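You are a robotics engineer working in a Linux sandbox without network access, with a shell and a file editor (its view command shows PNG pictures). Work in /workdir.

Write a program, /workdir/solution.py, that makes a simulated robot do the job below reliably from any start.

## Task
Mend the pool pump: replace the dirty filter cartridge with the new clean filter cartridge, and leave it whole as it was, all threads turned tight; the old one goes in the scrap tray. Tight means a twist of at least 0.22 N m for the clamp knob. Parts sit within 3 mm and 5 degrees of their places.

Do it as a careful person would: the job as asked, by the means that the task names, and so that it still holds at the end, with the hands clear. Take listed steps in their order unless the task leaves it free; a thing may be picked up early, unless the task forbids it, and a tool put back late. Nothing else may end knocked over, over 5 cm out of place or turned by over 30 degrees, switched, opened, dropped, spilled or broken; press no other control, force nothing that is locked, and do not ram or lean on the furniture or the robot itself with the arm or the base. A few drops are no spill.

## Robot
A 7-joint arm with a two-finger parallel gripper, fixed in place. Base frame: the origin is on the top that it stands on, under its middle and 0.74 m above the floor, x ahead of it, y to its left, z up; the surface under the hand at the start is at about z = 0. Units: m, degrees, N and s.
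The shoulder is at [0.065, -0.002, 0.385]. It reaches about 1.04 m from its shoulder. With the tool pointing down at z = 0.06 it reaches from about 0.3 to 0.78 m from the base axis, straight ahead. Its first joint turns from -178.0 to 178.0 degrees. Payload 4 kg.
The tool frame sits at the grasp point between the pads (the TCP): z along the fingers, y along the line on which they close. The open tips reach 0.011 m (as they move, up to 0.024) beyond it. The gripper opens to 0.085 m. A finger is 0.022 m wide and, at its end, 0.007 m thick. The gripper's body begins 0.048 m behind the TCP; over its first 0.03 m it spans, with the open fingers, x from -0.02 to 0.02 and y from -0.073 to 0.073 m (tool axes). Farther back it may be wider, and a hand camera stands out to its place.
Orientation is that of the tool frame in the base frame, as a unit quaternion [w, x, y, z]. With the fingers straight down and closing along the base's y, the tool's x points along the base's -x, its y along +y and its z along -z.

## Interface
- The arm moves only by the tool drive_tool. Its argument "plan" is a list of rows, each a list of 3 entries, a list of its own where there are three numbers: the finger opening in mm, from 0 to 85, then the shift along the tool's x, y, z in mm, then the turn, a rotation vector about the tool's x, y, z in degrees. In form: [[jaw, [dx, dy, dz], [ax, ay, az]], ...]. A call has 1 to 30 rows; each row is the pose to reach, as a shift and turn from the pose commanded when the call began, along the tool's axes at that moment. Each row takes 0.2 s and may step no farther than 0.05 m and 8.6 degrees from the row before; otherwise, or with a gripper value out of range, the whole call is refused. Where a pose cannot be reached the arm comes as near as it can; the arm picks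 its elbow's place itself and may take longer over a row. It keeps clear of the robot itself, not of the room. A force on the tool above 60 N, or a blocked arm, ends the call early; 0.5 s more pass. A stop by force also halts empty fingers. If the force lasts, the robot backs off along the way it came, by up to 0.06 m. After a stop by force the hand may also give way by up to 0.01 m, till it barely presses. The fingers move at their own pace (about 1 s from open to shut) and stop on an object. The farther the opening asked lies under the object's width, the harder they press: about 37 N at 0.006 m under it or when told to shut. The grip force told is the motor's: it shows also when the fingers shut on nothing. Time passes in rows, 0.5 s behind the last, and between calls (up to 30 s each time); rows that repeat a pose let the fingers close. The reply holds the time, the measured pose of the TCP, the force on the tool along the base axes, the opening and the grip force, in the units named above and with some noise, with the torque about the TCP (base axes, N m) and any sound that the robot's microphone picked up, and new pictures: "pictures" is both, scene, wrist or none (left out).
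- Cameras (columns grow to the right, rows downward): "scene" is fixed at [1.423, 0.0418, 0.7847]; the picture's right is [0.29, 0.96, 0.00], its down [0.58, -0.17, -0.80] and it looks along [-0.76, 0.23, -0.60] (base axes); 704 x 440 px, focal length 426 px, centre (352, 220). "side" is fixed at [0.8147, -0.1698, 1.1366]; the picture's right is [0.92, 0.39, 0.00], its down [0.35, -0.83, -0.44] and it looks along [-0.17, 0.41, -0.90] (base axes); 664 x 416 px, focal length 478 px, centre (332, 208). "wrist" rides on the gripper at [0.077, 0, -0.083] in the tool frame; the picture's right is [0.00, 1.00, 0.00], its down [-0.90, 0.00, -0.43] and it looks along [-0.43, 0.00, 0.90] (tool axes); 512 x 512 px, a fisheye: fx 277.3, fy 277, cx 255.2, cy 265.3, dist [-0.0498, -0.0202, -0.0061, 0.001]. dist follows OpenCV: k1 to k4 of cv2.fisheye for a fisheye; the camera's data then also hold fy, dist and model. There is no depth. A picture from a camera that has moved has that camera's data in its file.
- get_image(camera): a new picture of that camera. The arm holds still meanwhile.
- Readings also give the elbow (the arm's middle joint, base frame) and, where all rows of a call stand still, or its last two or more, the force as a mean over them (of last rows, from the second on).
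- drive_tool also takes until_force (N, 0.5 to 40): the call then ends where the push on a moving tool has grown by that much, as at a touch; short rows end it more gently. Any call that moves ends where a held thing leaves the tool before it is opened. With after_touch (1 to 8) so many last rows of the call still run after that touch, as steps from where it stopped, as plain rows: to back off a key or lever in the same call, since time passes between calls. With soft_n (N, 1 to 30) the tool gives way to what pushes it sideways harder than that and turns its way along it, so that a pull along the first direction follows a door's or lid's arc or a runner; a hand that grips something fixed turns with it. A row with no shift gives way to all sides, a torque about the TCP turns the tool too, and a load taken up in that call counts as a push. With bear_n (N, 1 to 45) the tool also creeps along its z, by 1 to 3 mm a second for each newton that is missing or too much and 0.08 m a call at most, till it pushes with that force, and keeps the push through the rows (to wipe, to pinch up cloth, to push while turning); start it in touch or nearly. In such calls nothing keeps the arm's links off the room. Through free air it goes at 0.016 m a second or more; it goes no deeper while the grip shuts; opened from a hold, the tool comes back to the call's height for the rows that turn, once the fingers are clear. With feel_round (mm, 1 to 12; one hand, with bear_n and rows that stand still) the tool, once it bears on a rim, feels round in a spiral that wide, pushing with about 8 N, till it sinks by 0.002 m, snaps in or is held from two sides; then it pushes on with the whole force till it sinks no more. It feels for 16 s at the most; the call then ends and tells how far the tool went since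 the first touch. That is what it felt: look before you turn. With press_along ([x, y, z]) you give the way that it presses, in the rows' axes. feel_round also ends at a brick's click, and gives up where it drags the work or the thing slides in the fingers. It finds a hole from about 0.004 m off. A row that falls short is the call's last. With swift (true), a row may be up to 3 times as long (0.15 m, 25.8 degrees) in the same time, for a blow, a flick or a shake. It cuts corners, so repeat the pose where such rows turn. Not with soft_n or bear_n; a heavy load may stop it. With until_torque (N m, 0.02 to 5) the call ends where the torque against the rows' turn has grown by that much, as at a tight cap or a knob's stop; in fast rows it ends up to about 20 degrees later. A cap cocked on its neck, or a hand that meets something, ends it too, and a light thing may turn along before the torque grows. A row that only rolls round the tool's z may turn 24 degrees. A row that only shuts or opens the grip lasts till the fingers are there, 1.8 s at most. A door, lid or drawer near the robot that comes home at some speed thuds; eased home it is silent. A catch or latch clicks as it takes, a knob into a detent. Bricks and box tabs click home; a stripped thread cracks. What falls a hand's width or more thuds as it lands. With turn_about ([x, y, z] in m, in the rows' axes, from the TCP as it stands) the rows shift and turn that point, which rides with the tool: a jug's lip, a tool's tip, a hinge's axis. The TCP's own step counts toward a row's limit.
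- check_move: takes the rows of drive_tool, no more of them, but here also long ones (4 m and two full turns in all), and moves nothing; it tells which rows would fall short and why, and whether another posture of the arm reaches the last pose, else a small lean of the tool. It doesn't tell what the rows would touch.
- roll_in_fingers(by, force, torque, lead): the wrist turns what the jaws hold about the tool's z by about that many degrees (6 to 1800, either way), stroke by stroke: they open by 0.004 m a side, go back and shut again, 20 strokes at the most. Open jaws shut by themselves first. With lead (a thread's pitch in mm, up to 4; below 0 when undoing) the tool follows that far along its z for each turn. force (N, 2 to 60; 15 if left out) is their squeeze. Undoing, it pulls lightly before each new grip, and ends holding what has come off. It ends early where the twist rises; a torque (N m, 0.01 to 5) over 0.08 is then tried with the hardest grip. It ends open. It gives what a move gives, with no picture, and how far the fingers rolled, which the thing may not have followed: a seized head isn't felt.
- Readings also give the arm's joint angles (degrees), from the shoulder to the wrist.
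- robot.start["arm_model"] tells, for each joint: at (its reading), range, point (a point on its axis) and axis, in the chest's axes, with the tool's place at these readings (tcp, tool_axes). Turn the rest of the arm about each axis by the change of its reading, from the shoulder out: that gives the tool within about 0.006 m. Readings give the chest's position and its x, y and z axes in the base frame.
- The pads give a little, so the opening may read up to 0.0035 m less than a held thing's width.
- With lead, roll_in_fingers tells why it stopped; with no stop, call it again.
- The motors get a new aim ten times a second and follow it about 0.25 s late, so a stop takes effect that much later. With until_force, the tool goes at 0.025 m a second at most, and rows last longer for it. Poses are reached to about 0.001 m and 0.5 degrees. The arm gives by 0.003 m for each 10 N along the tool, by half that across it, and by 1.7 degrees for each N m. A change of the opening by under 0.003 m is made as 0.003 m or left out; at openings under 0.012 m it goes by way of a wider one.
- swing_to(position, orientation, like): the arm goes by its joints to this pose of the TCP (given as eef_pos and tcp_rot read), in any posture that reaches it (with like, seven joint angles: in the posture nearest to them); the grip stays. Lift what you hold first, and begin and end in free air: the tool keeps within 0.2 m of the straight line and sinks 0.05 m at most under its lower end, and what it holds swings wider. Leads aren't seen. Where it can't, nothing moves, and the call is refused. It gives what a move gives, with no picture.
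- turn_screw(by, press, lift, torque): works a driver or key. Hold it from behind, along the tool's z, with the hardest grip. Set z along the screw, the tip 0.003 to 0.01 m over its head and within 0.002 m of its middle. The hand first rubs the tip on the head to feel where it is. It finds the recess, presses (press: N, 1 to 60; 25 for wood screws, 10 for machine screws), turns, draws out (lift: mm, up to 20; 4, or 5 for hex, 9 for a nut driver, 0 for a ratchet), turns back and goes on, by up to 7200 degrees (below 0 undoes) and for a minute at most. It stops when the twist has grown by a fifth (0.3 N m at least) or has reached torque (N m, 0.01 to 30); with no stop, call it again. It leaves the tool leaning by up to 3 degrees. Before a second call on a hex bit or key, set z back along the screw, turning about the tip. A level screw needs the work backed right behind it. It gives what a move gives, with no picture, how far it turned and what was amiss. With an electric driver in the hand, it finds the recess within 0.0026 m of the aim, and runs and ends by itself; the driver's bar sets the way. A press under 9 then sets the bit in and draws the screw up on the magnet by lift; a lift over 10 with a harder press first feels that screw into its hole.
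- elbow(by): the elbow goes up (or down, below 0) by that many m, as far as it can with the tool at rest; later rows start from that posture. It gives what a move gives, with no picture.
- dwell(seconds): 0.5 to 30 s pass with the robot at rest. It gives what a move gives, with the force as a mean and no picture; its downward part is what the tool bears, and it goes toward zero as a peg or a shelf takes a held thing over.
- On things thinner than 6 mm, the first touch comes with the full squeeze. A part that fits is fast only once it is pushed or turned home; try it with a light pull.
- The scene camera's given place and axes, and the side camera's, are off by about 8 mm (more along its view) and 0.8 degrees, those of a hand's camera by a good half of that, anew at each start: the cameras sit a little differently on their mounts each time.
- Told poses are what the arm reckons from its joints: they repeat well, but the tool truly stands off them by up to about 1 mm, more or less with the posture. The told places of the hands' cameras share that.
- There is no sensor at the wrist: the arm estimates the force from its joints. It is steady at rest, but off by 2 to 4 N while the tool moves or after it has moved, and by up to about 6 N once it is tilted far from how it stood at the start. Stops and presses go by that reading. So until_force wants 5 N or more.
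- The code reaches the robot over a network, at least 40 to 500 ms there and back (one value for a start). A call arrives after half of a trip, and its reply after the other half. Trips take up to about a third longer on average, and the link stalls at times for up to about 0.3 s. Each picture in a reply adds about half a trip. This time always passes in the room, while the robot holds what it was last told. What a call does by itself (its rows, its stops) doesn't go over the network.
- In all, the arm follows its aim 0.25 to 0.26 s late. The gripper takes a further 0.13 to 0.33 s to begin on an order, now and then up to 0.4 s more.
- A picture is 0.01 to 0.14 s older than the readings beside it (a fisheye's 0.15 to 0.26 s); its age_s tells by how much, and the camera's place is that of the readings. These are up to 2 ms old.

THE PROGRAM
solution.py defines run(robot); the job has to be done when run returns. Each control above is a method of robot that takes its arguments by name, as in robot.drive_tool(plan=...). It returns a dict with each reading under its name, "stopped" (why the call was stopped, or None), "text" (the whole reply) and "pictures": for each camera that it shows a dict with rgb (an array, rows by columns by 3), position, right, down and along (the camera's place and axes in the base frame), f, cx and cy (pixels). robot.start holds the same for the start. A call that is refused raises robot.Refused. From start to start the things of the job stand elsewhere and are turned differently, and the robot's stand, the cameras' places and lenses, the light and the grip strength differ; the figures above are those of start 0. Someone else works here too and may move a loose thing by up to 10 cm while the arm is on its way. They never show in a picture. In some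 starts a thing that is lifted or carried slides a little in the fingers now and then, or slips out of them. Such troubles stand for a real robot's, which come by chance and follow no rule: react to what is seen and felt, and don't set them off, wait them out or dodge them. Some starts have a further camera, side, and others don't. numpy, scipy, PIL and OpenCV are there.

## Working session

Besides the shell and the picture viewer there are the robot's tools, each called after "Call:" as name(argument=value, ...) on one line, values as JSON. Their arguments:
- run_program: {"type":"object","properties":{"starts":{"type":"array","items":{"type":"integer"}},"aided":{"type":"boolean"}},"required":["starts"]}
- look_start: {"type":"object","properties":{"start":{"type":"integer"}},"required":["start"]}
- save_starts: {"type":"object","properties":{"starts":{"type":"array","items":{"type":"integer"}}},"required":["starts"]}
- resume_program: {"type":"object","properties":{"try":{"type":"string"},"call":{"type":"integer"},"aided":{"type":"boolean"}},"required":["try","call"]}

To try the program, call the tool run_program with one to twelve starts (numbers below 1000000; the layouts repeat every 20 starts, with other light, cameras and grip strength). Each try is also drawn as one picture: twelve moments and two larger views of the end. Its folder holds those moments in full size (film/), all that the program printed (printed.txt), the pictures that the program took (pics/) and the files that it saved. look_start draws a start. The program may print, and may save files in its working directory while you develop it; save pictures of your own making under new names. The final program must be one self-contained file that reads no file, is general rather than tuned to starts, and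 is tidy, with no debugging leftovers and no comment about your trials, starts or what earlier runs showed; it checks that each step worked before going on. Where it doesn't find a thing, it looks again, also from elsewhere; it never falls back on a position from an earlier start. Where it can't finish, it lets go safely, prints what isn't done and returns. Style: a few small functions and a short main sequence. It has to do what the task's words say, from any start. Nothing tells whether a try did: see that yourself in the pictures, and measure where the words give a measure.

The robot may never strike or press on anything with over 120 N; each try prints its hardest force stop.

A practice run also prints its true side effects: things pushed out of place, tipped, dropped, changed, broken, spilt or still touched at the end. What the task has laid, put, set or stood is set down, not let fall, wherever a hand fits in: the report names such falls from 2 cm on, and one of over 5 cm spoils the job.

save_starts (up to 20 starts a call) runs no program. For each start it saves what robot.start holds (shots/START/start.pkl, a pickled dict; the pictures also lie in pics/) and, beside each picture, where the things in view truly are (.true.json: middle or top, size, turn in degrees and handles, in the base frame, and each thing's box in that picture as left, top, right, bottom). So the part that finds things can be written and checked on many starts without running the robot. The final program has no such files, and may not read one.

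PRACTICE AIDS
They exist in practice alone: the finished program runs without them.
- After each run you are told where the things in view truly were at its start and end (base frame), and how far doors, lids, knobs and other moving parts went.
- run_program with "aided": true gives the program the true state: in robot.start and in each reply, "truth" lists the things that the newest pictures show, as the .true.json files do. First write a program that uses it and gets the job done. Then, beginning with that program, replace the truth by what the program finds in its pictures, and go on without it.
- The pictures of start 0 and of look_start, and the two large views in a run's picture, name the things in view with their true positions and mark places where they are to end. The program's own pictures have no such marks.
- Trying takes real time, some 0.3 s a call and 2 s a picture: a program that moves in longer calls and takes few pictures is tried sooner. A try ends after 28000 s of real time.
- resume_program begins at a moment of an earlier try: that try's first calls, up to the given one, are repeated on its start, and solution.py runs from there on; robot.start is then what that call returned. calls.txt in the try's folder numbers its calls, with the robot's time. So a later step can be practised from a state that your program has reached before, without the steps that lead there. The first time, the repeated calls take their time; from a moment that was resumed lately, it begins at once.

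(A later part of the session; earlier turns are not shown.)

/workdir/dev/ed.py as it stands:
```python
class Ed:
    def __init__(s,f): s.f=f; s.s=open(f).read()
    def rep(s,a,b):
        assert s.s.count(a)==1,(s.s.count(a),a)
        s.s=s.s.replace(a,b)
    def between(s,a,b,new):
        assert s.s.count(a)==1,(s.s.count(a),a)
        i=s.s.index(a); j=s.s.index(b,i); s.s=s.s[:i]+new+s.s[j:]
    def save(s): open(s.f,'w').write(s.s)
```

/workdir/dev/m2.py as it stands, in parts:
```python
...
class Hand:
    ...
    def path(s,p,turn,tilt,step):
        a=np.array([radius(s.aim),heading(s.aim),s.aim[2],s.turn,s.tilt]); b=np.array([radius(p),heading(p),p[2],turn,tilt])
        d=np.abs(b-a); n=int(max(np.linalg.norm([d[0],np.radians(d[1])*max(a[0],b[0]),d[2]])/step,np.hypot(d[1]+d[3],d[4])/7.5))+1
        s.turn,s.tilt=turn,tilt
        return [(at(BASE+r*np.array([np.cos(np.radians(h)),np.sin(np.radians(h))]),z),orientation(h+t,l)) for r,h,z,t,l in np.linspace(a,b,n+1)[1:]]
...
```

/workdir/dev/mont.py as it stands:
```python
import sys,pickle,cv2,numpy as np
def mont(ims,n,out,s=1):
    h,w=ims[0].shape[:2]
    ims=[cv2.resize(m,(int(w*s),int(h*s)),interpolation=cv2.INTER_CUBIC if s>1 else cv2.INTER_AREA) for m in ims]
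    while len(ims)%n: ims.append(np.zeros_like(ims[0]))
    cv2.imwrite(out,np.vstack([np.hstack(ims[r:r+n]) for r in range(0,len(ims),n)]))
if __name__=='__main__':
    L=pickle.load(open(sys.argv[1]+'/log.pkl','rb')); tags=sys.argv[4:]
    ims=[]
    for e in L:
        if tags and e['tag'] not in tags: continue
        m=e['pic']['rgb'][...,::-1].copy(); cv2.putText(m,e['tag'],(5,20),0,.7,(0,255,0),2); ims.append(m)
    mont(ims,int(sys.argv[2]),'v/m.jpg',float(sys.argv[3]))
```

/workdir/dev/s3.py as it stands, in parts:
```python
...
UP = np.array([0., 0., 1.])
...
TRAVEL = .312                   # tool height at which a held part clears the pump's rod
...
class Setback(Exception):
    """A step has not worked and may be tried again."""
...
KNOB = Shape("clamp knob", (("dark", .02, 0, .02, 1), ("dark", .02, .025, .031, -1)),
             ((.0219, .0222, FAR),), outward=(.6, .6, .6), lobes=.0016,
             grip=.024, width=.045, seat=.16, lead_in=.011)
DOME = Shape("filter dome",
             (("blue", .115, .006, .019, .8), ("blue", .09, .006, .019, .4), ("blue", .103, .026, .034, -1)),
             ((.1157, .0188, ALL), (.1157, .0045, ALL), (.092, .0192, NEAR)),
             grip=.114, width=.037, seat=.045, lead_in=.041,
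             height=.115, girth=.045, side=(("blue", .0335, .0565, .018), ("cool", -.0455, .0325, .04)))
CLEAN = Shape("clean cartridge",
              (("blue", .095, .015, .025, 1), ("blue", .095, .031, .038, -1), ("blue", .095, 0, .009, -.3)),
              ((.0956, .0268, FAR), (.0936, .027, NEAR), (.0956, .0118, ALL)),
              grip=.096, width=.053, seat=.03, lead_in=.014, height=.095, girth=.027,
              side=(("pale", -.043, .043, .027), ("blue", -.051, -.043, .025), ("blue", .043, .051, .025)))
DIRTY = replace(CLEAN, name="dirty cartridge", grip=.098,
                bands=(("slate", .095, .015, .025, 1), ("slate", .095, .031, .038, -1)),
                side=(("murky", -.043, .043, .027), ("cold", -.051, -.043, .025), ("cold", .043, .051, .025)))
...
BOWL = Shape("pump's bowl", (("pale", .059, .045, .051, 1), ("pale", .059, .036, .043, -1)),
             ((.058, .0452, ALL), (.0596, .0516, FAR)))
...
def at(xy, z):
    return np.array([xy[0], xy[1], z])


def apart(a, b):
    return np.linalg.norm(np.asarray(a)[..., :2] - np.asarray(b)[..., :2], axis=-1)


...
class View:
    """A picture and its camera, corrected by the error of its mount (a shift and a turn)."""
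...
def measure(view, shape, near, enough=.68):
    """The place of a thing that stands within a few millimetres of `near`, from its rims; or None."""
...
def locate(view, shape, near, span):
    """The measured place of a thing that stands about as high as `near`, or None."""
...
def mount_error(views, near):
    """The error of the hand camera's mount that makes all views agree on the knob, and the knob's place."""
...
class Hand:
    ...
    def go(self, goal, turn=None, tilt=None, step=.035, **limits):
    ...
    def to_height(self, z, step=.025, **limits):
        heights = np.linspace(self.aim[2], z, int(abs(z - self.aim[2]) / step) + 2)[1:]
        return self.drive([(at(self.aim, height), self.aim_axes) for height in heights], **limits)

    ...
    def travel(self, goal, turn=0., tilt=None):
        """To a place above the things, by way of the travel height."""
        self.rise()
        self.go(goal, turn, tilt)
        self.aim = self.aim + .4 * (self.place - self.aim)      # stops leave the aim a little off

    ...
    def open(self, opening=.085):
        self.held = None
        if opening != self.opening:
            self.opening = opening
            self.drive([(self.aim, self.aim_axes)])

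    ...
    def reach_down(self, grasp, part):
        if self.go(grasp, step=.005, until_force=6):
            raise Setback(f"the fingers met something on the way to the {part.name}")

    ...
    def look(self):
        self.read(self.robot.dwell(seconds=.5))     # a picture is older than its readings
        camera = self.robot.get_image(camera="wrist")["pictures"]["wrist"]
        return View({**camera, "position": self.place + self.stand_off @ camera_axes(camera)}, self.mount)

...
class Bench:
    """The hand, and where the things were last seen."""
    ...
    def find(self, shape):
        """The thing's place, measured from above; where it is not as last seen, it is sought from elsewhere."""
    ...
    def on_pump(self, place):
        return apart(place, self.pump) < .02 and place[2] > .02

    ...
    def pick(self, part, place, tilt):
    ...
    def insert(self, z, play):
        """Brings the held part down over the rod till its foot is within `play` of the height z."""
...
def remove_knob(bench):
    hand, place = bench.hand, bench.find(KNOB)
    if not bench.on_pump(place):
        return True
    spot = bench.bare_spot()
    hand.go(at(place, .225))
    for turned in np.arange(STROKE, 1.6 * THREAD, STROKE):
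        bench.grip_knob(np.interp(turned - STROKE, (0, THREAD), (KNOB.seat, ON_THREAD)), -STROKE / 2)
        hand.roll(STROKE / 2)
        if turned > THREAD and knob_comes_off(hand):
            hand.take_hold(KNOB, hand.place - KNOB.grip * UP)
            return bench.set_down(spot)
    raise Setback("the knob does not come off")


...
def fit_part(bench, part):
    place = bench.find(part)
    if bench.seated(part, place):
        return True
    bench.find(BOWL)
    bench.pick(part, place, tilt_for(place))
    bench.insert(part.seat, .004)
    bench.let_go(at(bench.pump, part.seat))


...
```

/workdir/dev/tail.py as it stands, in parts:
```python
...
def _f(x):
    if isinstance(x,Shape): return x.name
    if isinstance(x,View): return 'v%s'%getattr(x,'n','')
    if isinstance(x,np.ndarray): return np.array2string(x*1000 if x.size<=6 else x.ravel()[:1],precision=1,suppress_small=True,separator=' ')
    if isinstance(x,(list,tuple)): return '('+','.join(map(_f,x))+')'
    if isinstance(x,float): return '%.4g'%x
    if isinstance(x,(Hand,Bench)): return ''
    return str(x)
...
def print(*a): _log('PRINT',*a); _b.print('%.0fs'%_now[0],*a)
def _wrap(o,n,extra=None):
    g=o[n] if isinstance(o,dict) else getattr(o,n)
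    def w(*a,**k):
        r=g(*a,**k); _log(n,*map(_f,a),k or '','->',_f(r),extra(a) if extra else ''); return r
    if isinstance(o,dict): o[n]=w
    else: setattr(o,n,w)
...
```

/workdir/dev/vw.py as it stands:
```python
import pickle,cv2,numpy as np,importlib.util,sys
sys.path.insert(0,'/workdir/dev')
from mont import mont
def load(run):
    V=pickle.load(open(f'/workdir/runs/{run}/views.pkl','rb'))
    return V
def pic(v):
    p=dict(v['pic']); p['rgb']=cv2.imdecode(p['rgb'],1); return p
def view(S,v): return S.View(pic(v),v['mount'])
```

Call:
run_program(starts=[50,51,52,53,54,55,56,57,58,59,60,61])

```text
start 50: the program ran to its end; ended at 539 s after 313 calls; force stops 0; side effects: none; picture: runs/026_start50/film.png
truly, at the start (base frame, m): clean filter cartridge middle [0.49, 0.669, 0.048], turned -72.0 degrees; filter dome middle [0.23, 0.477, 0.103], turned 45.0 degrees; clamp knob middle [0.23, 0.477, 0.172], turned 45.0 degrees; dirty filter cartridge middle [0.23, 0.477, 0.078], turned 45.0 degrees; scrap dish top [0.046, 0.293, 0.004], turned 45.0 degrees
truly, at the end (base frame, m): clean filter cartridge middle [0.229, 0.478, 0.078], turned -59.0 degrees; filter dome middle [0.229, 0.477, 0.103], turned 46.0 degrees; clamp knob middle [0.23, 0.477, 0.172], turned -56.0 degrees; dirty filter cartridge middle [0.051, 0.288, 0.052], turned 67.0 degrees; scrap dish top [0.046, 0.293, 0.004], turned 45.0 degrees; pool pump middle [0.267, 0.515, 0.086], turned 45.0 degrees; scrap tray middle [0.046, 0.293, 0.018], turned 45.0 degrees
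The knob withstands 0.64 N m.
The clean cartridge is in, the knob is tight and the dirty cartridge is in the tray.

start 51: the program ran to its end; ended at 492 s after 300 calls; force stops 0; side effects: none; picture: runs/026_start51/film.png
truly, at the start (base frame, m): clean filter cartridge middle [0.613, -0.3, 0.048], turned -40.0 degrees; filter dome middle [0.477, -0.088, 0.103], turned -45.0 degrees; clamp knob middle [0.477, -0.088, 0.172], turned -45.0 degrees; dirty filter cartridge middle [0.477, -0.088, 0.078], turned -45.0 degrees; scrap dish top [0.293, 0.096, 0.004], turned -45.0 degrees
truly, at the end (base frame, m): clean filter cartridge middle [0.477, -0.087, 0.078], turned 112.0 degrees; filter dome middle [0.478, -0.088, 0.103], turned -89.0 degrees; clamp knob middle [0.477, -0.088, 0.172], turned -144.0 degrees; dirty filter cartridge middle [0.294, 0.085, 0.052], turned -13.0 degrees; scrap dish top [0.293, 0.096, 0.004], turned -45.0 degrees; pool pump middle [0.515, -0.126, 0.086], turned -45.0 degrees
The knob withstands 0.54 N m.
The clean cartridge is in, the knob is tight and the dirty cartridge is in the tray.

start 52: the program ran to its end; ended at 500 s after 293 calls; force stops 0; side effects: none; picture: runs/026_start52/film.png
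truly, at the start (base frame, m): clean filter cartridge middle [0.709, -0.286, 0.048], turned -23.0 degrees; filter dome middle [0.513, -0.124, 0.103], turned -45.0 degrees; clamp knob middle [0.513, -0.124, 0.172], turned -45.0 degrees; dirty filter cartridge middle [0.513, -0.124, 0.078], turned -45.0 degrees; scrap dish top [0.329, 0.06, 0.004], turned -45.0 degrees
truly, at the end (base frame, m): clean filter cartridge middle [0.514, -0.124, 0.078], turned -15.0 degrees; filter dome middle [0.514, -0.123, 0.103], turned 91.0 degrees; clamp knob middle [0.513, -0.123, 0.172], turned -135.0 degrees; dirty filter cartridge middle [0.331, 0.059, 0.052], turned -18.0 degrees; scrap dish top [0.329, 0.06, 0.004], turned -45.0 degrees; pool pump middle [0.551, -0.161, 0.086], turned -45.0 degrees
The knob withstands 0.56 N m.
The clean cartridge is in, the knob is tight and the dirty cartridge is in the tray.

start 53: the program ran to its end; ended at 507 s after 301 calls; force stops 0; side effects: none; picture: runs/026_start53/film.png
truly, at the start (base frame, m): clean filter cartridge middle [0.283, 0.154, 0.048], turned -146.0 degrees; filter dome middle [0.275, 0.5, 0.103], turned -90.0 degrees; clamp knob middle [0.275, 0.5, 0.172], turned -90.0 degrees; dirty filter cartridge middle [0.275, 0.5, 0.078], turned -90.0 degrees; scrap dish top [0.275, 0.76, 0.004], turned -90.0 degrees; leaflet middle [0.526, 0.225, 0.133], turned -87.0 degrees
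truly, at the end (base frame, m): clean filter cartridge middle [0.277, 0.5, 0.078], turned -70.0 degrees; filter dome middle [0.277, 0.5, 0.103], turned -91.0 degrees; clamp knob middle [0.276, 0.5, 0.172], turned -177.0 degrees; dirty filter cartridge middle [0.268, 0.76, 0.052], turned -82.0 degrees; scrap dish top [0.275, 0.76, 0.004], turned -90.0 degrees; pool pump middle [0.276, 0.447, 0.086], turned -90.0 degrees
The knob withstands 0.69 N m.
The clean cartridge is in, the knob is tight and the dirty cartridge is in the tray.

start 54: the program ran to its end; ended at 551 s after 316 calls; force stops 0; side effects: none; picture: runs/026_start54/film.png
truly, at the start (base frame, m): clean filter cartridge middle [0.749, -0.328, 0.048], turned 101.0 degrees; filter dome middle [0.513, -0.124, 0.103], turned -45.0 degrees; clamp knob middle [0.513, -0.124, 0.172], turned -45.0 degrees; dirty filter cartridge middle [0.513, -0.124, 0.078], turned -45.0 degrees; scrap dish top [0.329, 0.06, 0.004], turned -45.0 degrees; pool pump middle [0.551, -0.161, 0.086], turned -45.0 degrees
truly, at the end (base frame, m): clean filter cartridge middle [0.514, -0.122, 0.078], turned 111.0 degrees; filter dome middle [0.513, -0.123, 0.103], turned -45.0 degrees; clamp knob middle [0.513, -0.123, 0.172], turned -148.0 degrees; dirty filter cartridge middle [0.335, 0.058, 0.052], turned -17.0 degrees; scrap dish top [0.329, 0.06, 0.004], turned -45.0 degrees; pool pump middle [0.551, -0.161, 0.086], turned -45.0 degrees
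The knob withstands 0.62 N m.
The clean cartridge is in, the knob is tight and the dirty cartridge is in the tray.

start 55: the program ran to its end; ended at 570 s after 300 calls; force stops 0; side effects: none; picture: runs/026_start55/film.png
truly, at the start (base frame, m): clean filter cartridge middle [0.306, 0.262, 0.048], turned -174.0 degrees; filter dome middle [0.275, 0.5, 0.103], turned -90.0 degrees; clamp knob middle [0.275, 0.5, 0.172], turned -90.0 degrees; dirty filter cartridge middle [0.275, 0.5, 0.078], turned -90.0 degrees; scrap dish top [0.275, 0.76, 0.004], turned -90.0 degrees; pool pump middle [0.275, 0.446, 0.086], turned -90.0 degrees
truly, at the end (base frame, m): clean filter cartridge middle [0.274, 0.501, 0.078], turned 116.0 degrees; filter dome middle [0.275, 0.499, 0.103], turned -90.0 degrees; clamp knob middle [0.275, 0.5, 0.172], turned 175.0 degrees; dirty filter cartridge middle [0.267, 0.76, 0.052], turned -82.0 degrees; scrap dish top [0.275, 0.76, 0.004], turned -90.0 degrees; pool pump middle [0.275, 0.446, 0.086], turned -90.0 degrees
The knob withstands 0.74 N m.
The clean cartridge is in, the knob is tight and the dirty cartridge is in the tray.

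start 56: the program ran to its end; ended at 533 s after 295 calls; force stops 0; side effects: none; picture: runs/026_start56/film.png
truly, at the start (base frame, m): clean filter cartridge middle [0.342, 0.247, 0.048], turned 103.0 degrees; filter dome middle [0.275, 0.5, 0.103], turned -90.0 degrees; clamp knob middle [0.275, 0.5, 0.172], turned -90.0 degrees; dirty filter cartridge middle [0.275, 0.5, 0.078], turned -90.0 degrees; scrap dish top [0.275, 0.76, 0.004], turned -90.0 degrees
truly, at the end (base frame, m): clean filter cartridge middle [0.276, 0.5, 0.078], turned -8.0 degrees; filter dome middle [0.277, 0.501, 0.103], turned -91.0 degrees; clamp knob middle [0.276, 0.5, 0.172], turned 180.0 degrees; dirty filter cartridge middle [0.269, 0.762, 0.052], turned -82.0 degrees; scrap dish top [0.275, 0.76, 0.004], turned -90.0 degrees; pool pump middle [0.276, 0.447, 0.086], turned -90.0 degrees
The knob withstands 0.51 N m.
The clean cartridge is in, the knob is tight and the dirty cartridge is in the tray.

start 57: the program ran to its end; ended at 528 s after 297 calls; force stops 0; side effects: none; picture: runs/026_start57/film.png
truly, at the start (base frame, m): clean filter cartridge middle [0.775, 0.236, 0.048], turned 70.0 degrees; filter dome middle [0.4, 0.275, 0.103], turned 0.0 degrees; clamp knob middle [0.4, 0.275, 0.172], turned 0.0 degrees; dirty filter cartridge middle [0.4, 0.275, 0.078], turned 0.0 degrees; scrap dish top [0.14, 0.275, 0.004], turned 0.0 degrees; pool pump middle [0.454, 0.275, 0.086], turned 0.0 degrees
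truly, at the end (base frame, m): clean filter cartridge middle [0.4, 0.274, 0.078], turned 90.0 degrees; filter dome middle [0.4, 0.275, 0.103], turned -89.0 degrees; clamp knob middle [0.4, 0.275, 0.172], turned -90.0 degrees; dirty filter cartridge middle [0.131, 0.273, 0.052], turned 36.0 degrees; scrap dish top [0.14, 0.275, 0.004], turned 0.0 degrees; pool pump middle [0.453, 0.275, 0.086], turned 0.0 degrees
The knob withstands 0.59 N m.
The clean cartridge is in, the knob is tight and the dirty cartridge is in the tray.

start 58: the program ran to its end; ended at 630 s after 329 calls; force stops 0; side effects: none; picture: runs/026_start58/film.png
truly, at the start (base frame, m): clean filter cartridge middle [0.534, -0.461, 0.048], turned 149.0 degrees; filter dome middle [0.548, -0.159, 0.103], turned -45.0 degrees; clamp knob middle [0.548, -0.159, 0.172], turned -45.0 degrees; dirty filter cartridge middle [0.548, -0.159, 0.078], turned -45.0 degrees; scrap dish top [0.364, 0.025, 0.004], turned -45.0 degrees
truly, at the end (base frame, m): clean filter cartridge middle [0.549, -0.159, 0.078], turned 40.0 degrees; filter dome middle [0.548, -0.158, 0.103], turned -131.0 degrees; clamp knob middle [0.548, -0.159, 0.172], turned -136.0 degrees; dirty filter cartridge middle [0.37, 0.024, 0.052], turned -19.0 degrees; scrap dish top [0.364, 0.025, 0.004], turned -45.0 degrees; pool pump middle [0.586, -0.197, 0.086], turned -45.0 degrees; scrap tray middle [0.364, 0.025, 0.018], turned -45.0 degrees
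Setback: the filter dome has moved.
Setback: the filter dome slipped out of the fingers.
The knob withstands 0.56 N m.
The clean cartridge is in, the knob is tight and the dirty cartridge is in the tray.

start 59: the program ran to its end; ended at 486 s after 296 calls; force stops 0; side effects: none; picture: runs/026_start59/film.png
truly, at the start (base frame, m): clean filter cartridge middle [0.762, -0.331, 0.048], turned -70.0 degrees; filter dome middle [0.477, -0.088, 0.103], turned -45.0 degrees; clamp knob middle [0.477, -0.088, 0.172], turned -45.0 degrees; dirty filter cartridge middle [0.477, -0.088, 0.078], turned -45.0 degrees; scrap dish top [0.293, 0.096, 0.004], turned -45.0 degrees; pool pump middle [0.515, -0.126, 0.086], turned -45.0 degrees; scrap tray middle [0.293, 0.096, 0.018], turned -45.0 degrees
truly, at the end (base frame, m): clean filter cartridge middle [0.478, -0.088, 0.078], turned -57.0 degrees; filter dome middle [0.477, -0.088, 0.103], turned -135.0 degrees; clamp knob middle [0.477, -0.088, 0.172], turned -139.0 degrees; dirty filter cartridge middle [0.299, 0.091, 0.052], turned -12.0 degrees; scrap dish top [0.293, 0.096, 0.004], turned -45.0 degrees; pool pump middle [0.515, -0.126, 0.086], turned -45.0 degrees
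The knob withstands 0.69 N m.
The clean cartridge is in, the knob is tight and the dirty cartridge is in the tray.

start 60: the program ran to its end; ended at 580 s after 297 calls; force stops 0; side effects: none; picture: runs/026_start60/film.png
truly, at the start (base frame, m): clean filter cartridge middle [0.834, 0.209, 0.048], turned -107.0 degrees; filter dome middle [0.5, 0.275, 0.103], turned 0.0 degrees; clamp knob middle [0.5, 0.275, 0.172], turned 0.0 degrees; dirty filter cartridge middle [0.5, 0.275, 0.078], turned 0.0 degrees; scrap dish top [0.24, 0.275, 0.004], turned 0.0 degrees; pool pump middle [0.554, 0.275, 0.086], turned 0.0 degrees; scrap tray middle [0.24, 0.275, 0.018], turned 0.0 degrees
truly, at the end (base frame, m): clean filter cartridge middle [0.501, 0.275, 0.078], turned -90.0 degrees; filter dome middle [0.499, 0.276, 0.103], turned 1.0 degrees; clamp knob middle [0.5, 0.275, 0.172], turned -99.0 degrees; dirty filter cartridge middle [0.245, 0.269, 0.052], turned 24.0 degrees; scrap dish top [0.24, 0.275, 0.004], turned 0.0 degrees; pool pump middle [0.554, 0.275, 0.086], turned 0.0 degrees; scrap tray middle [0.24, 0.275, 0.018], turned 0.0 degrees
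The knob withstands 0.66 N m.
The clean cartridge is in, the knob is tight and the dirty cartridge is in the tray.

start 61: the program ran to its end; ended at 289 s after 195 calls; force stops 0; side effects: none; picture: runs/026_start61/film.png
truly, at the start (base frame, m): clean filter cartridge middle [0.749, -0.273, 0.048], turned 111.0 degrees; filter dome middle [0.513, -0.124, 0.103], turned -45.0 degrees; clamp knob middle [0.513, -0.124, 0.172], turned -45.0 degrees; dirty filter cartridge middle [0.513, -0.124, 0.078], turned -45.0 degrees; scrap dish top [0.329, 0.06, 0.004], turned -45.0 degrees
truly, at the end (base frame, m): clean filter cartridge middle [0.749, -0.273, 0.048], turned 111.0 degrees; filter dome middle [0.513, -0.122, 0.143], turned -31.0 degrees; clamp knob middle [0.622, 0.017, 0.012], turned -92.0 degrees; dirty filter cartridge middle [0.513, -0.123, 0.078], turned -44.0 degrees; scrap dish top [0.329, 0.06, 0.004], turned -45.0 degrees; pool pump middle [0.55, -0.162, 0.086], turned -45.0 degrees
Setback: the filter dome slipped out of the fingers.
Setback: the filter dome has moved.
Setback: the filter dome has moved.
Setback: the filter dome has moved.
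Setback: the filter dome has moved.
Setback: the filter dome has moved.
Setback: the filter dome has moved.
Setback: the filter dome has moved.
Not done: take the dome off; put the dirty cartridge in the scrap tray; fit the clean cartridge; put the dome back; set the knob on its thread; turn the knob tight.
```

View /workdir/runs/026_start61/film.png

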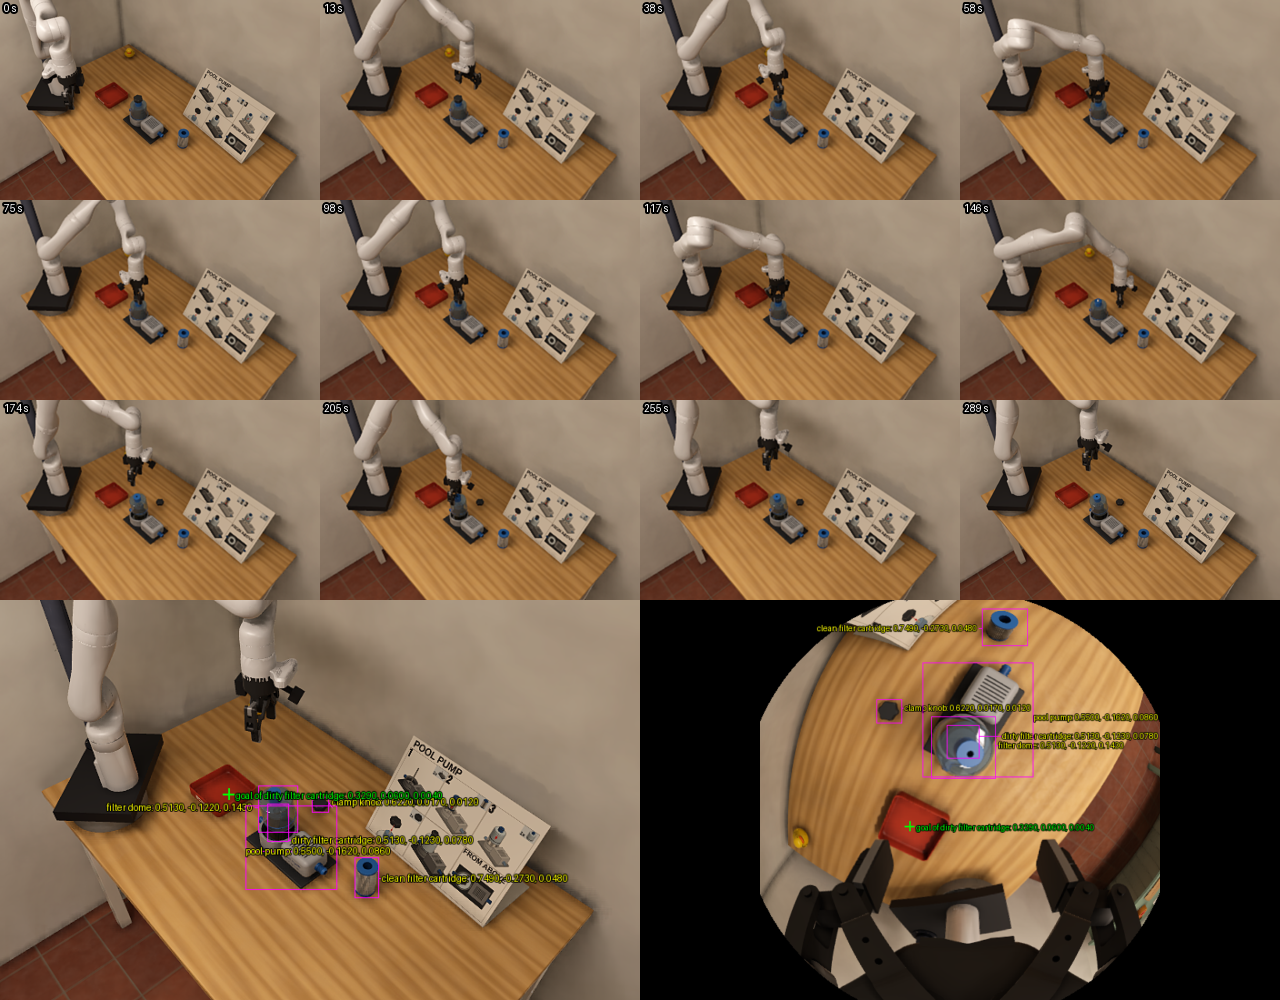

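```bash
cd /workdir && ls runs/026_start61/pics | tail -60 | tr '\n' ' '; sed -n '85,135p' runs/026_start61/calls.txt
```

```text
029_wrist.json 029_wrist.png 089_wrist.json 089_wrist.png 096_wrist.json 096_wrist.png 102_wrist.json 102_wrist.png 106_wrist.json 106_wrist.png 111_wrist.json 111_wrist.png 115_wrist.json 115_wrist.png 118_wrist.json 118_wrist.png 128_wrist.json 128_wrist.png 131_wrist.json 131_wrist.png 136_wrist.json 136_wrist.png 139_wrist.json 139_wrist.png 146_wrist.json 146_wrist.png 150_wrist.json 150_wrist.png 154_wrist.json 154_wrist.png 160_wrist.json 160_wrist.png 165_wrist.json 165_wrist.png 168_wrist.json 168_wrist.png 174_wrist.json 174_wrist.png 179_wrist.json 179_wrist.png 182_wrist.json 182_wrist.png 189_wrist.json 189_wrist.png 193_wrist.json 193_wrist.png 196_wrist.json 196_wrist.png 203_wrist.json 203_wrist.png 207_wrist.json 207_wrist.png 210_wrist.json 210_wrist.png 217_wrist.json 217_wrist.png 221_wrist.json 221_wrist.png 224_wrist.json 224_wrist.png 85 159.8 s drive_tool
86 160.9 s dwell
87 160.9 s get_image
88 164.1 s drive_tool
89 165.2 s dwell
90 165.2 s get_image
91 167.1 s drive_tool
92 168.1 s dwell
93 168.2 s get_image
94 169.6 s drive_tool
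95 171.0 s drive_tool
96 172.8 s drive_tool
97 173.5 s drive_tool
98 174.7 s drive_tool
99 177.1 s swing_to
100 178.5 s drive_tool
101 179.6 s dwell
102 179.6 s get_image
103 180.9 s drive_tool
104 182.0 s dwell
105 182.1 s get_image
106 184.2 s drive_tool
107 185.4 s drive_tool
108 186.4 s dwell
109 186.5 s get_image
110 189.9 s drive_tool
111 190.9 s dwell
112 191.0 s get_image
113 192.9 s drive_tool
114 194.8 s drive_tool
115 195.6 s swing_to
116 197.1 s drive_tool
117 198.2 s dwell
118 198.2 s get_image
119 199.5 s drive_tool
120 200.8 s drive_tool
121 201.8 s dwell
122 201.9 s get_image
123 205.4 s drive_tool
124 206.5 s dwell
125 206.5 s get_image
126 208.3 s drive_tool
127 209.5 s drive_tool
128 210.3 s swing_to
129 211.8 s drive_tool
130 212.8 s dwell
131 212.9 s get_image
132 214.1 s drive_tool
133 215.3 s drive_tool
134 216.3 s dwell
135 216.4 s get_image
```

```bash
cd /workdir && cat runs/026_start61/pics/118_wrist.json; cat > /tmp/g.py <<'E'
import sys,json; sys.path.insert(0,'/workdir/dev')
from vw import *
import s3 as S
ims=[]
for n in (102,106,111,115,118,128,131,136,139):
    m=cv2.imread(f'runs/026_start61/pics/{n:03d}_wrist.png'); cv2.putText(m,str(n),(5,20),0,.7,(0,255,0),2); ims.append(m)
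mont(ims,3,'v/m.jpg')
E
python /tmp/g.py; sed -n '60,85p' runs/026_start61/calls.txt
```

```text
{"position": [0.5855, -0.1436, 0.2417], "right": [-0.2637, -0.9646, -0.0008], "down": [-0.8709, 0.2377, 0.4302], "along": [-0.4148, 0.1141, -0.9028], "f": 277.3, "cx": 255.2, "cy": 265.3, "fy": 277.0, "dist": [-0.0498, -0.0202, -0.0061, 0.001], "model": "fisheye", "age_s": 0.225}60 116.8 s drive_tool
61 118.0 s drive_tool
62 122.3 s drive_tool
63 123.0 s drive_tool
64 124.4 s drive_tool
65 128.5 s drive_tool
66 130.5 s drive_tool
67 131.5 s dwell
68 131.6 s get_image
69 133.2 s drive_tool
70 138.0 s drive_tool
71 141.4 s drive_tool
72 143.8 s drive_tool
73 144.8 s dwell
74 144.9 s get_image
75 146.4 s drive_tool
76 150.2 s drive_tool
77 152.1 s drive_tool
78 153.1 s dwell
79 153.2 s get_image
80 154.8 s drive_tool
81 155.9 s dwell
82 155.9 s get_image
83 157.1 s drive_tool
84 158.3 s drive_tool
85 159.8 s drive_tool
```

View /workdir/v/m.jpg

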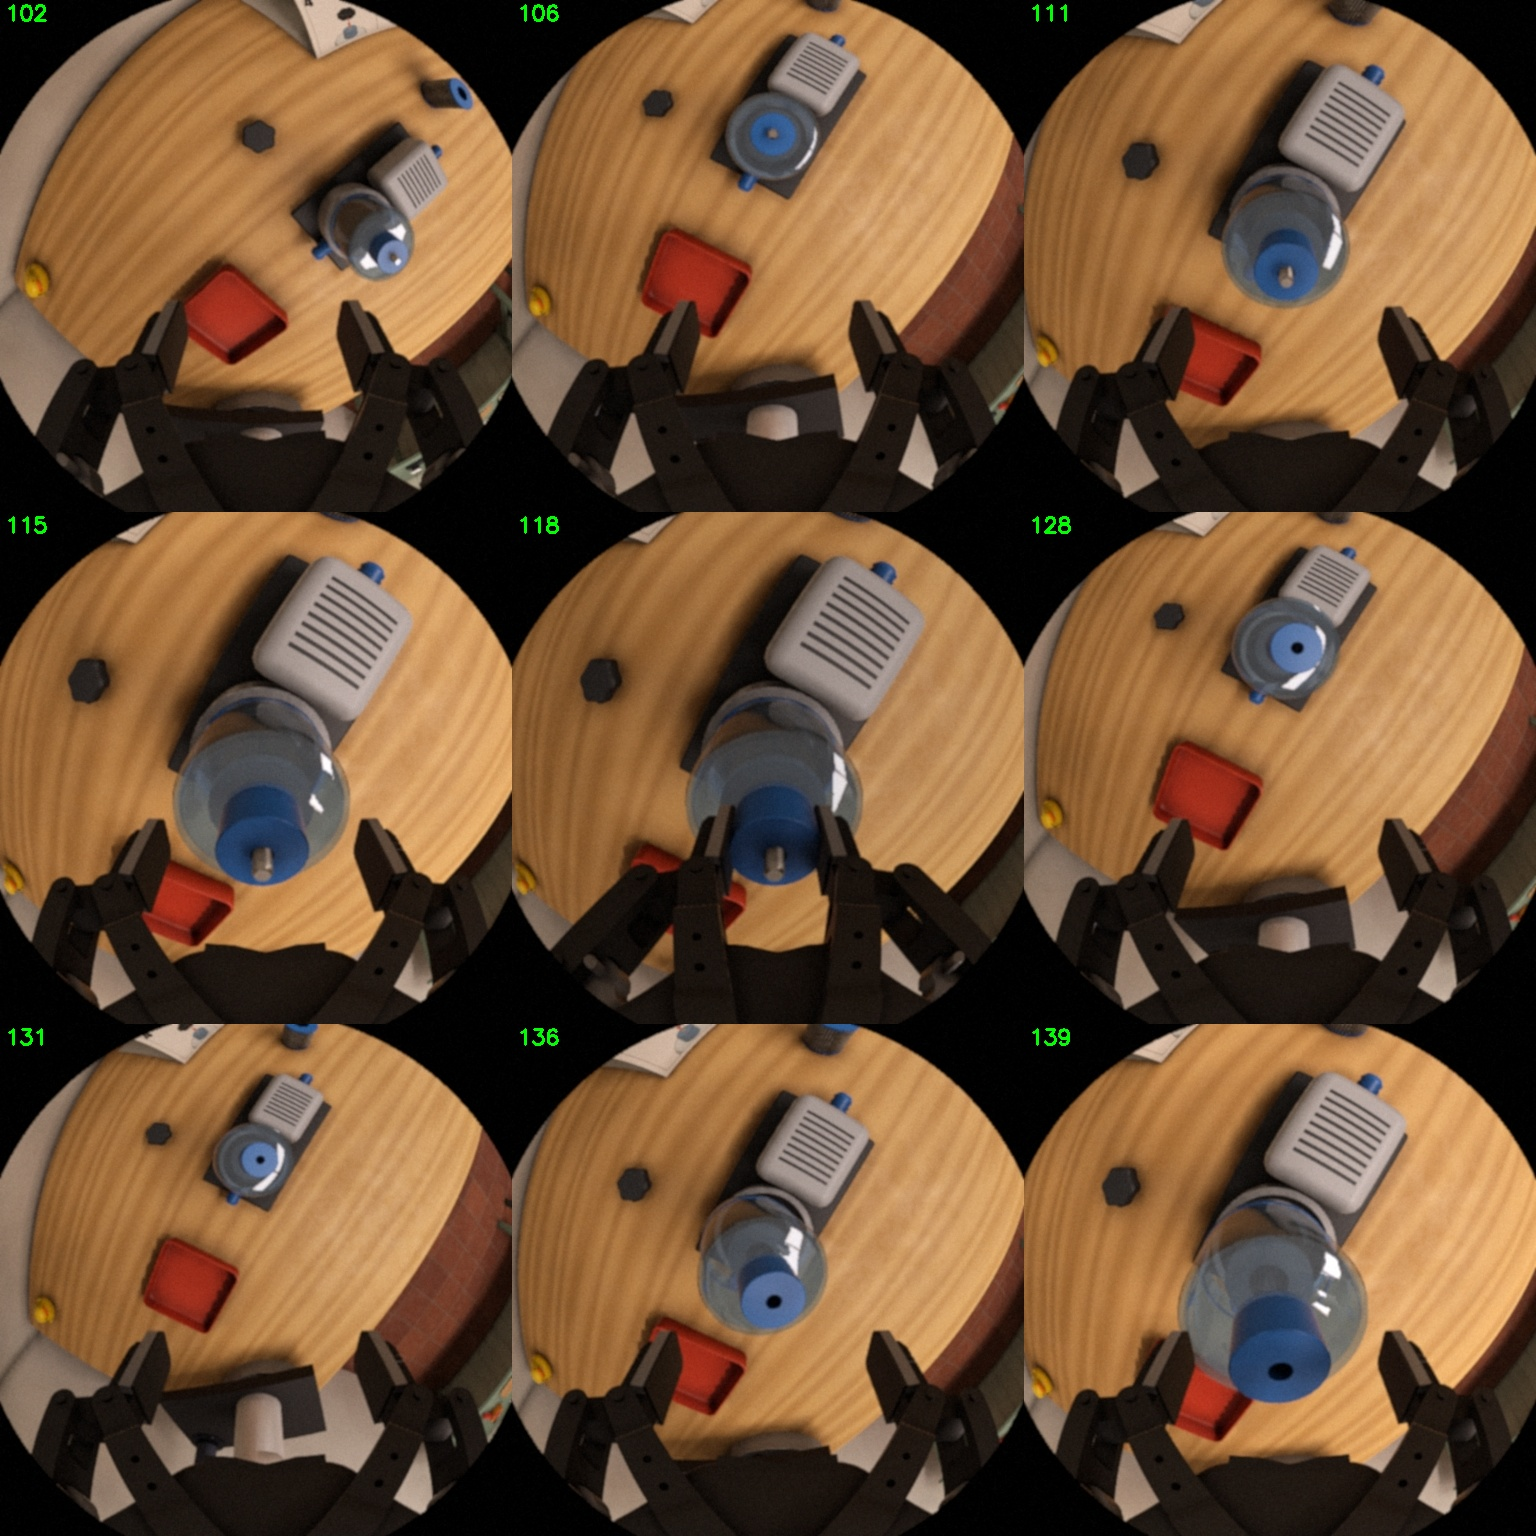

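```bash
cd /workdir && ls runs/026_start61/pics | head -30 | tr '\n' ' '; cat > dev/rp.py <<'E'
import sys,json,glob; sys.path.insert(0,'/workdir/dev')
from vw import *
def rpic(run,n):
    d=json.load(open(f'/workdir/runs/{run}/pics/{n:03d}_wrist.json')); d['position']=np.array(d['position'])
    d['rgb']=cv2.imread(f'/workdir/runs/{run}/pics/{n:03d}_wrist.png')[...,::-1].copy(); return d
def nums(run): return [int(f[-13:-10]) for f in sorted(glob.glob(f'/workdir/runs/{run}/pics/*_wrist.png'))]
def mount(S,run,pump):
    N=nums(run); N=[n for n in N if n>3][:6]
    return S.mount_error([S.View(rpic(run,n)) for n in N],S.at(pump,S.KNOB.seat))
E
cat > /tmp/g.py <<'E'
import sys,json; sys.path.insert(0,'/workdir/dev')
from rp import *
import s3 as S
np.set_printoptions(precision=1,suppress=True)
run='026_start61'; print(nums(run))
m,k=mount(S,run,(.513,-.124)); print(m*1e3,k*1e3)
_fit=S.fit
def fit(v,s,st,fr):
    r=_fit(v,s,st,fr); print('     fit',fr,r[0][:3]*1e3,'%.2f'%r[1]); return r
S.fit=fit
place=S.at(k,.045)
for a,b,c,d in ((128,131,136,139),(146,None,150,154),(160,None,165,168)):
    place=S.locate(S.View(rpic(run,a),m),S.DOME,place,.13); print(a,place*1e3)
    if b: print(b,S.locate(S.View(rpic(run,b),m),S.DOME,place,.02)*1e3)
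    p=place
    for n in (c,d):
        P=rpic(run,n); tcp=P['position']-np.array([0,-.0337-.0,0])*0
        p=S.measure(S.View(P,m),S.DOME,p,.5); print(n,None if p is None else p*1e3)
E
python /tmp/g.py
```

```text
000_scene.json 000_scene.png 000_side.json 000_side.png 000_wrist.json 000_wrist.png 001_wrist.json 001_wrist.png 002_scene.json 002_scene.png 006_wrist.json 006_wrist.png 009_wrist.json 009_wrist.png 013_wrist.json 013_wrist.png 017_wrist.json 017_wrist.png 020_wrist.json 020_wrist.png 024_wrist.json 024_wrist.png 029_wrist.json 029_wrist.png 089_wrist.json 089_wrist.png 096_wrist.json 096_wrist.png 102_wrist.json 102_wrist.png [0, 1, 6, 9, 13, 17, 20, 24, 29, 89, 96, 102, 106, 111, 115, 118, 128, 131, 136, 139, 146, 150, 154, 160, 165, 168, 174, 179, 182, 189, 193, 196, 203, 207, 210, 217, 221, 224]
[-1.9  3.  -0.8  6.5  9.3 -0.3] [ 511.2 -122.9  160. ]
     fit (0, 1) [ 510.6 -134.2   45. ] 0.24
     fit (0, 1, 2) [ 506.6 -131.7   79. ] 0.89
128 [ 506.6 -131.7   79. ]
     fit (0, 1) [ 506.8 -131.6   79. ] 0.80
131 [ 506.8 -131.6   79. ]
     fit (0, 1) [ 504.1 -131.1   79. ] 0.57
     fit (0, 1, 2) [ 502.5 -130.5   75.8] 0.59
136 [ 502.5 -130.5   75.8]
     fit (0, 1) [ 502.1 -129.2   75.8] 0.38
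     fit (0, 1, 2) [ 509.  -129.3   86.2] 0.63
139 [ 509.  -129.3   86.2]
     fit (0, 1) [ 507.  -131.6   79. ] 0.88
146 [ 507.  -131.6   79. ]
     fit (0, 1) [ 504.3 -131.    79. ] 0.62
     fit (0, 1, 2) [ 503.6 -130.9   77.6] 0.63
150 [ 503.6 -130.9   77.6]
     fit (0, 1) [ 503.4 -129.5   77.6] 0.41
     fit (0, 1, 2) [ 508.5 -129.6   85.4] 0.57
154 [ 508.5 -129.6   85.4]
     fit (0, 1) [ 506.9 -131.6   79. ] 0.94
160 [ 506.9 -131.6   79. ]
     fit (0, 1) [ 504. -131.   79.] 0.59
     fit (0, 1, 2) [ 504.  -131.    79.1] 0.60
165 [ 504.  -131.    79.1]
     fit (0, 1) [ 504.  -129.9   79.1] 0.45
     fit (0, 1, 2) [ 507.9 -130.2   85.1] 0.56
168 [ 507.9 -130.2   85.1]
```

```bash
cd /workdir && grep -H "slipped" runs/*/printed.txt | sed 's/runs.//; s/.printed.txt//' | cut -c1-120; echo; grep -H "left the tool" runs/*/trace.txt | sed 's/runs.//; s/.trace.txt//' | awk '{print $1,$2,$(NF-5),$(NF-4),$(NF-3)}'; grep -n "def pick" -A18 dev/s3.py | head -40
```

```text
010_start27:191s Setback: the filter dome slipped out of the fingers.
010_start27:351s Setback: the filter dome slipped out of the fingers.
010_start31:216s Setback: the filter dome slipped out of the fingers.
012_start35:357s Setback: the filter dome slipped out of the fingers.
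012_start36:312s Setback: the filter dome slipped out of the fingers.
012_start40:240s Setback: the dirty cartridge slipped out of the fingers.
013_start10:192s the filter dome slipped out of the fingers
013_start10:364s the clean cartridge slipped out of the fingers
014_start13:316s the dirty cartridge slipped out of the fingers
015_start22:486s the filter dome slipped out of the fingers
017_start13:74s the clean cartridge slipped out of the fingers
017_start13:150s While freeing the hand: the clean cartridge slipped out of the fingers.
022_start13:137s the clean cartridge slipped out of the fingers
022_start22:140s the clean cartridge slipped out of the fingers
024_start12:223s Setback: the dirty cartridge slipped out of the fingers.
024_start12:639s Setback: the filter dome slipped out of the fingers.
024_start9:370s Setback: the dirty cartridge slipped out of the fingers.
024_start9:543s Setback: the dirty cartridge slipped out of the fingers.
025_start19:627s Setback: the filter dome slipped out of the fingers.
026_start58:Setback: the filter dome slipped out of the fingers.
026_start61:Setback: the filter dome slipped out of the fingers.

010_start27: 190.8 [0.5, 0.2751, 0.1956]
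010_start27: 351.2 [0.4703, 0.4408, 0.3126]
010_start31: 216.5 [0.4774, -0.0883, 0.1951]
012_start35: 357.2 [0.0309, 0.4111, 0.2502]
012_start36: 311.7 [0.0993, 0.364, 0.1443]
012_start40: 240.1 [0.5001, 0.2749, 0.1583]
013_start10: 192.3 [0.2301, 0.4769, 0.2856]
013_start10: 364.0 [0.3418, 0.6676, 0.3115]
014_start13: 316.1 [0.0432, 0.3857, 0.2931]
015_start22: 485.6 [0.5401, 0.2263, 0.1308]
017_start13: 74.5 [0.0984, 0.5002, 0.3104]
017_start13: 149.7 [0.0341, 0.5905, 0.3129]
022_start13: 137.1 [0.0363, 0.528, 0.1232]
022_start22: 139.8 [0.5752, 0.0572, 0.146]
024_start12: 223.1 [0.5128, -0.1244, 0.1581]
024_start12: 639.0 [0.5075, -0.4253, 0.299]
024_start9: 369.8 [0.0445, 0.5588, 0.1317]
024_start9: 543.1 [0.0363, 0.6103, 0.1288]
025_start19: 626.9 [0.5462, -0.42, 0.2583]
579:    def pick(self, part, place, tilt):
580-        hand, grasp = self.hand, place + part.grip * UP
581-        hand.open()
582-        hand.travel(at(place, TRAVEL), 0 if tilt or self.on_pump(place) else self.clear_turn(grasp), tilt)
583-        hand.go(at(place, grasp[2] + .06), step=.025)
584-        for gap in (.06, 0):
585-            place = measure(hand.look(), part, place, enough=.5)
586-            if place is None or apart(place, hand.place) > (.006 if gap else .003):
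587-                raise Setback(f"the {part.name} has moved")
588-            if gap:
589-                hand.reach_down(place + part.grip * UP, part)
590-        hand.close(part)
591-        hand.take_hold(part, place)
592-        hand.go(hand.aim + .03 * UP, step=.008)
593-
594-    def lower(self, goal, turn=0., lead_in=0.):
595-        """Brings the held part down on the goal till it touches; how far it then still is above it."""
596-        hand = self.hand
597-        hand.travel(at(goal, TRAVEL), turn)
--
612:    def pick_lying(self, part, middle, way):
613-        """Grips a lying part, the camera over its foot; how far from its top end. A cartridge's ends are alike."""
614-        hand, from_top = self.hand, .008 if part is DOME else part.height / 2
615-        grasp = middle + (part.height / 2 - from_top) * towards(way) + .004 * UP
616-        ends = (180,) if part is DOME else (0, 180)
617-        turn = self.clear_turn(grasp, [wrapped(way + end - heading(grasp)) for end in ends])
618-        hand.open(part.width + .02)
619-        hand.travel(at(grasp, TRAVEL), np.clip(turn, -170, 170), 0.)
620-        hand.reach_down(grasp, part)
621-        hand.close(part)
622-        hand.held, hand.hold = part, np.array([0, 0, grasp[2]])
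623-        return from_top
624-
625-    def stand_up(self, part, middle, way):
626-        """Lays the part on a bare strip, grips its top end at a slant and stands it up with a quarter turn."""
627-        hand, (spot, turn) = self.hand, self.bare_strip()
628-        self.places[part], azimuth = spot, heading(spot) + turn
629-        laid = spot + self.pick_lying(part, middle, way) * towards(azimuth)
630-        hand.travel(at(laid, TRAVEL), azimuth - heading(laid))
```

```bash
cd /workdir && cat > /tmp/e.py <<'E'
import sys; sys.path.insert(0,'/workdir/dev')
from ed import Ed
e=Ed('/workdir/dev/s3.py')
e.rep('''        for gap in (.06, 0):
            place = measure(hand.look(), part, place, enough=.5)
            if place is None or apart(place, hand.place) > (.006 if gap else .003):
                raise Setback(f"the {part.name} has moved")
            if gap:
                hand.reach_down(place + part.grip * UP, part)
''','''        for look in range(3):
            place = measure(hand.look(), part, place, enough=.5)
            if place is None or apart(place, hand.place) > .012:
                raise Setback(f"the {part.name} has moved")
            if look and apart(place, hand.place) < .003:
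                break
            hand.reach_down(place + part.grip * UP, part)
''')
e.rep('''apart(place, self.pump) < .02 and place[2] > .02''','''apart(place, self.pump) < .035 and place[2] > .02''')
e.rep('''    bench.find(BOWL)
    bench.pick(part''','''    if not bench.on_pump(place):
        bench.find(BOWL)
    bench.pick(part''')
e.save()
E
python /tmp/e.py; cat > dev/h6.py <<'E'

def _truth(b,name):
    for _ in range(2):
        T=[t for t in b.robot.get_image(camera='scene')['truth']+b.robot.get_image(camera='wrist')['truth'] if t['name']==name]
        if T: return {k:T[0].get(k) for k in('centre','tilt')}
for _n in('bare_strip','stand_up'): _wrap(Bench,_n)
_wrap(globals(),'locate_lying')
TRIES=14
_low=Bench.lower; _todo={}; _rng=[None]
def _lo(b,goal,*a,**k):
    h=b.hand; part=h.held; rng=_rng[0]; key=(part,bool(apart(goal,b.pump)<.02))
    over=apart(h.place,b.pump)<.04 or key[1]
    if _todo.get(key,0)>0 and over:
        _todo[key]-=1
        off=rng.normal(0,.0035,3)*(1,1,0); z=rng.uniform(.21,.312)
        if key[1]: h.travel(at(goal,TRAVEL),0.)
        p=h.aim+off*(1 if z>.24 else .3)
        if key[1]: h.go(at(p,TRAVEL)); h.to_height(max(z,.27))
        else: h.to_height(max(z,h.aim[2])); h.go(at(p,h.aim[2]))
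        z=h.place[2]; h.open(); b.robot.dwell(seconds=2)
        raise Setback('TEST drop %s z %.3f off %s pump %s '%(part.name,z,_f(off),_f(b.pump))+str(_truth(b,{DOME:'filter dome',CLEAN:'clean filter cartridge',DIRTY:'dirty filter cartridge'}[part])))
    return _low(b,goal,*a,**k)
Bench.lower=_lo
_run0=_run
def _run(robot):
    _rng[0]=np.random.default_rng(int(robot.start['pictures']['wrist']['rgb'].sum()))
    _todo.update({(DOME,False):4,(DIRTY,False):3,(CLEAN,True):1,(DOME,True):2}); _run0(robot)
E
cat dev/s3.py dev/tail.py dev/h6.py > solution.py; python -c "import solution"
```

```text
(no output)
```

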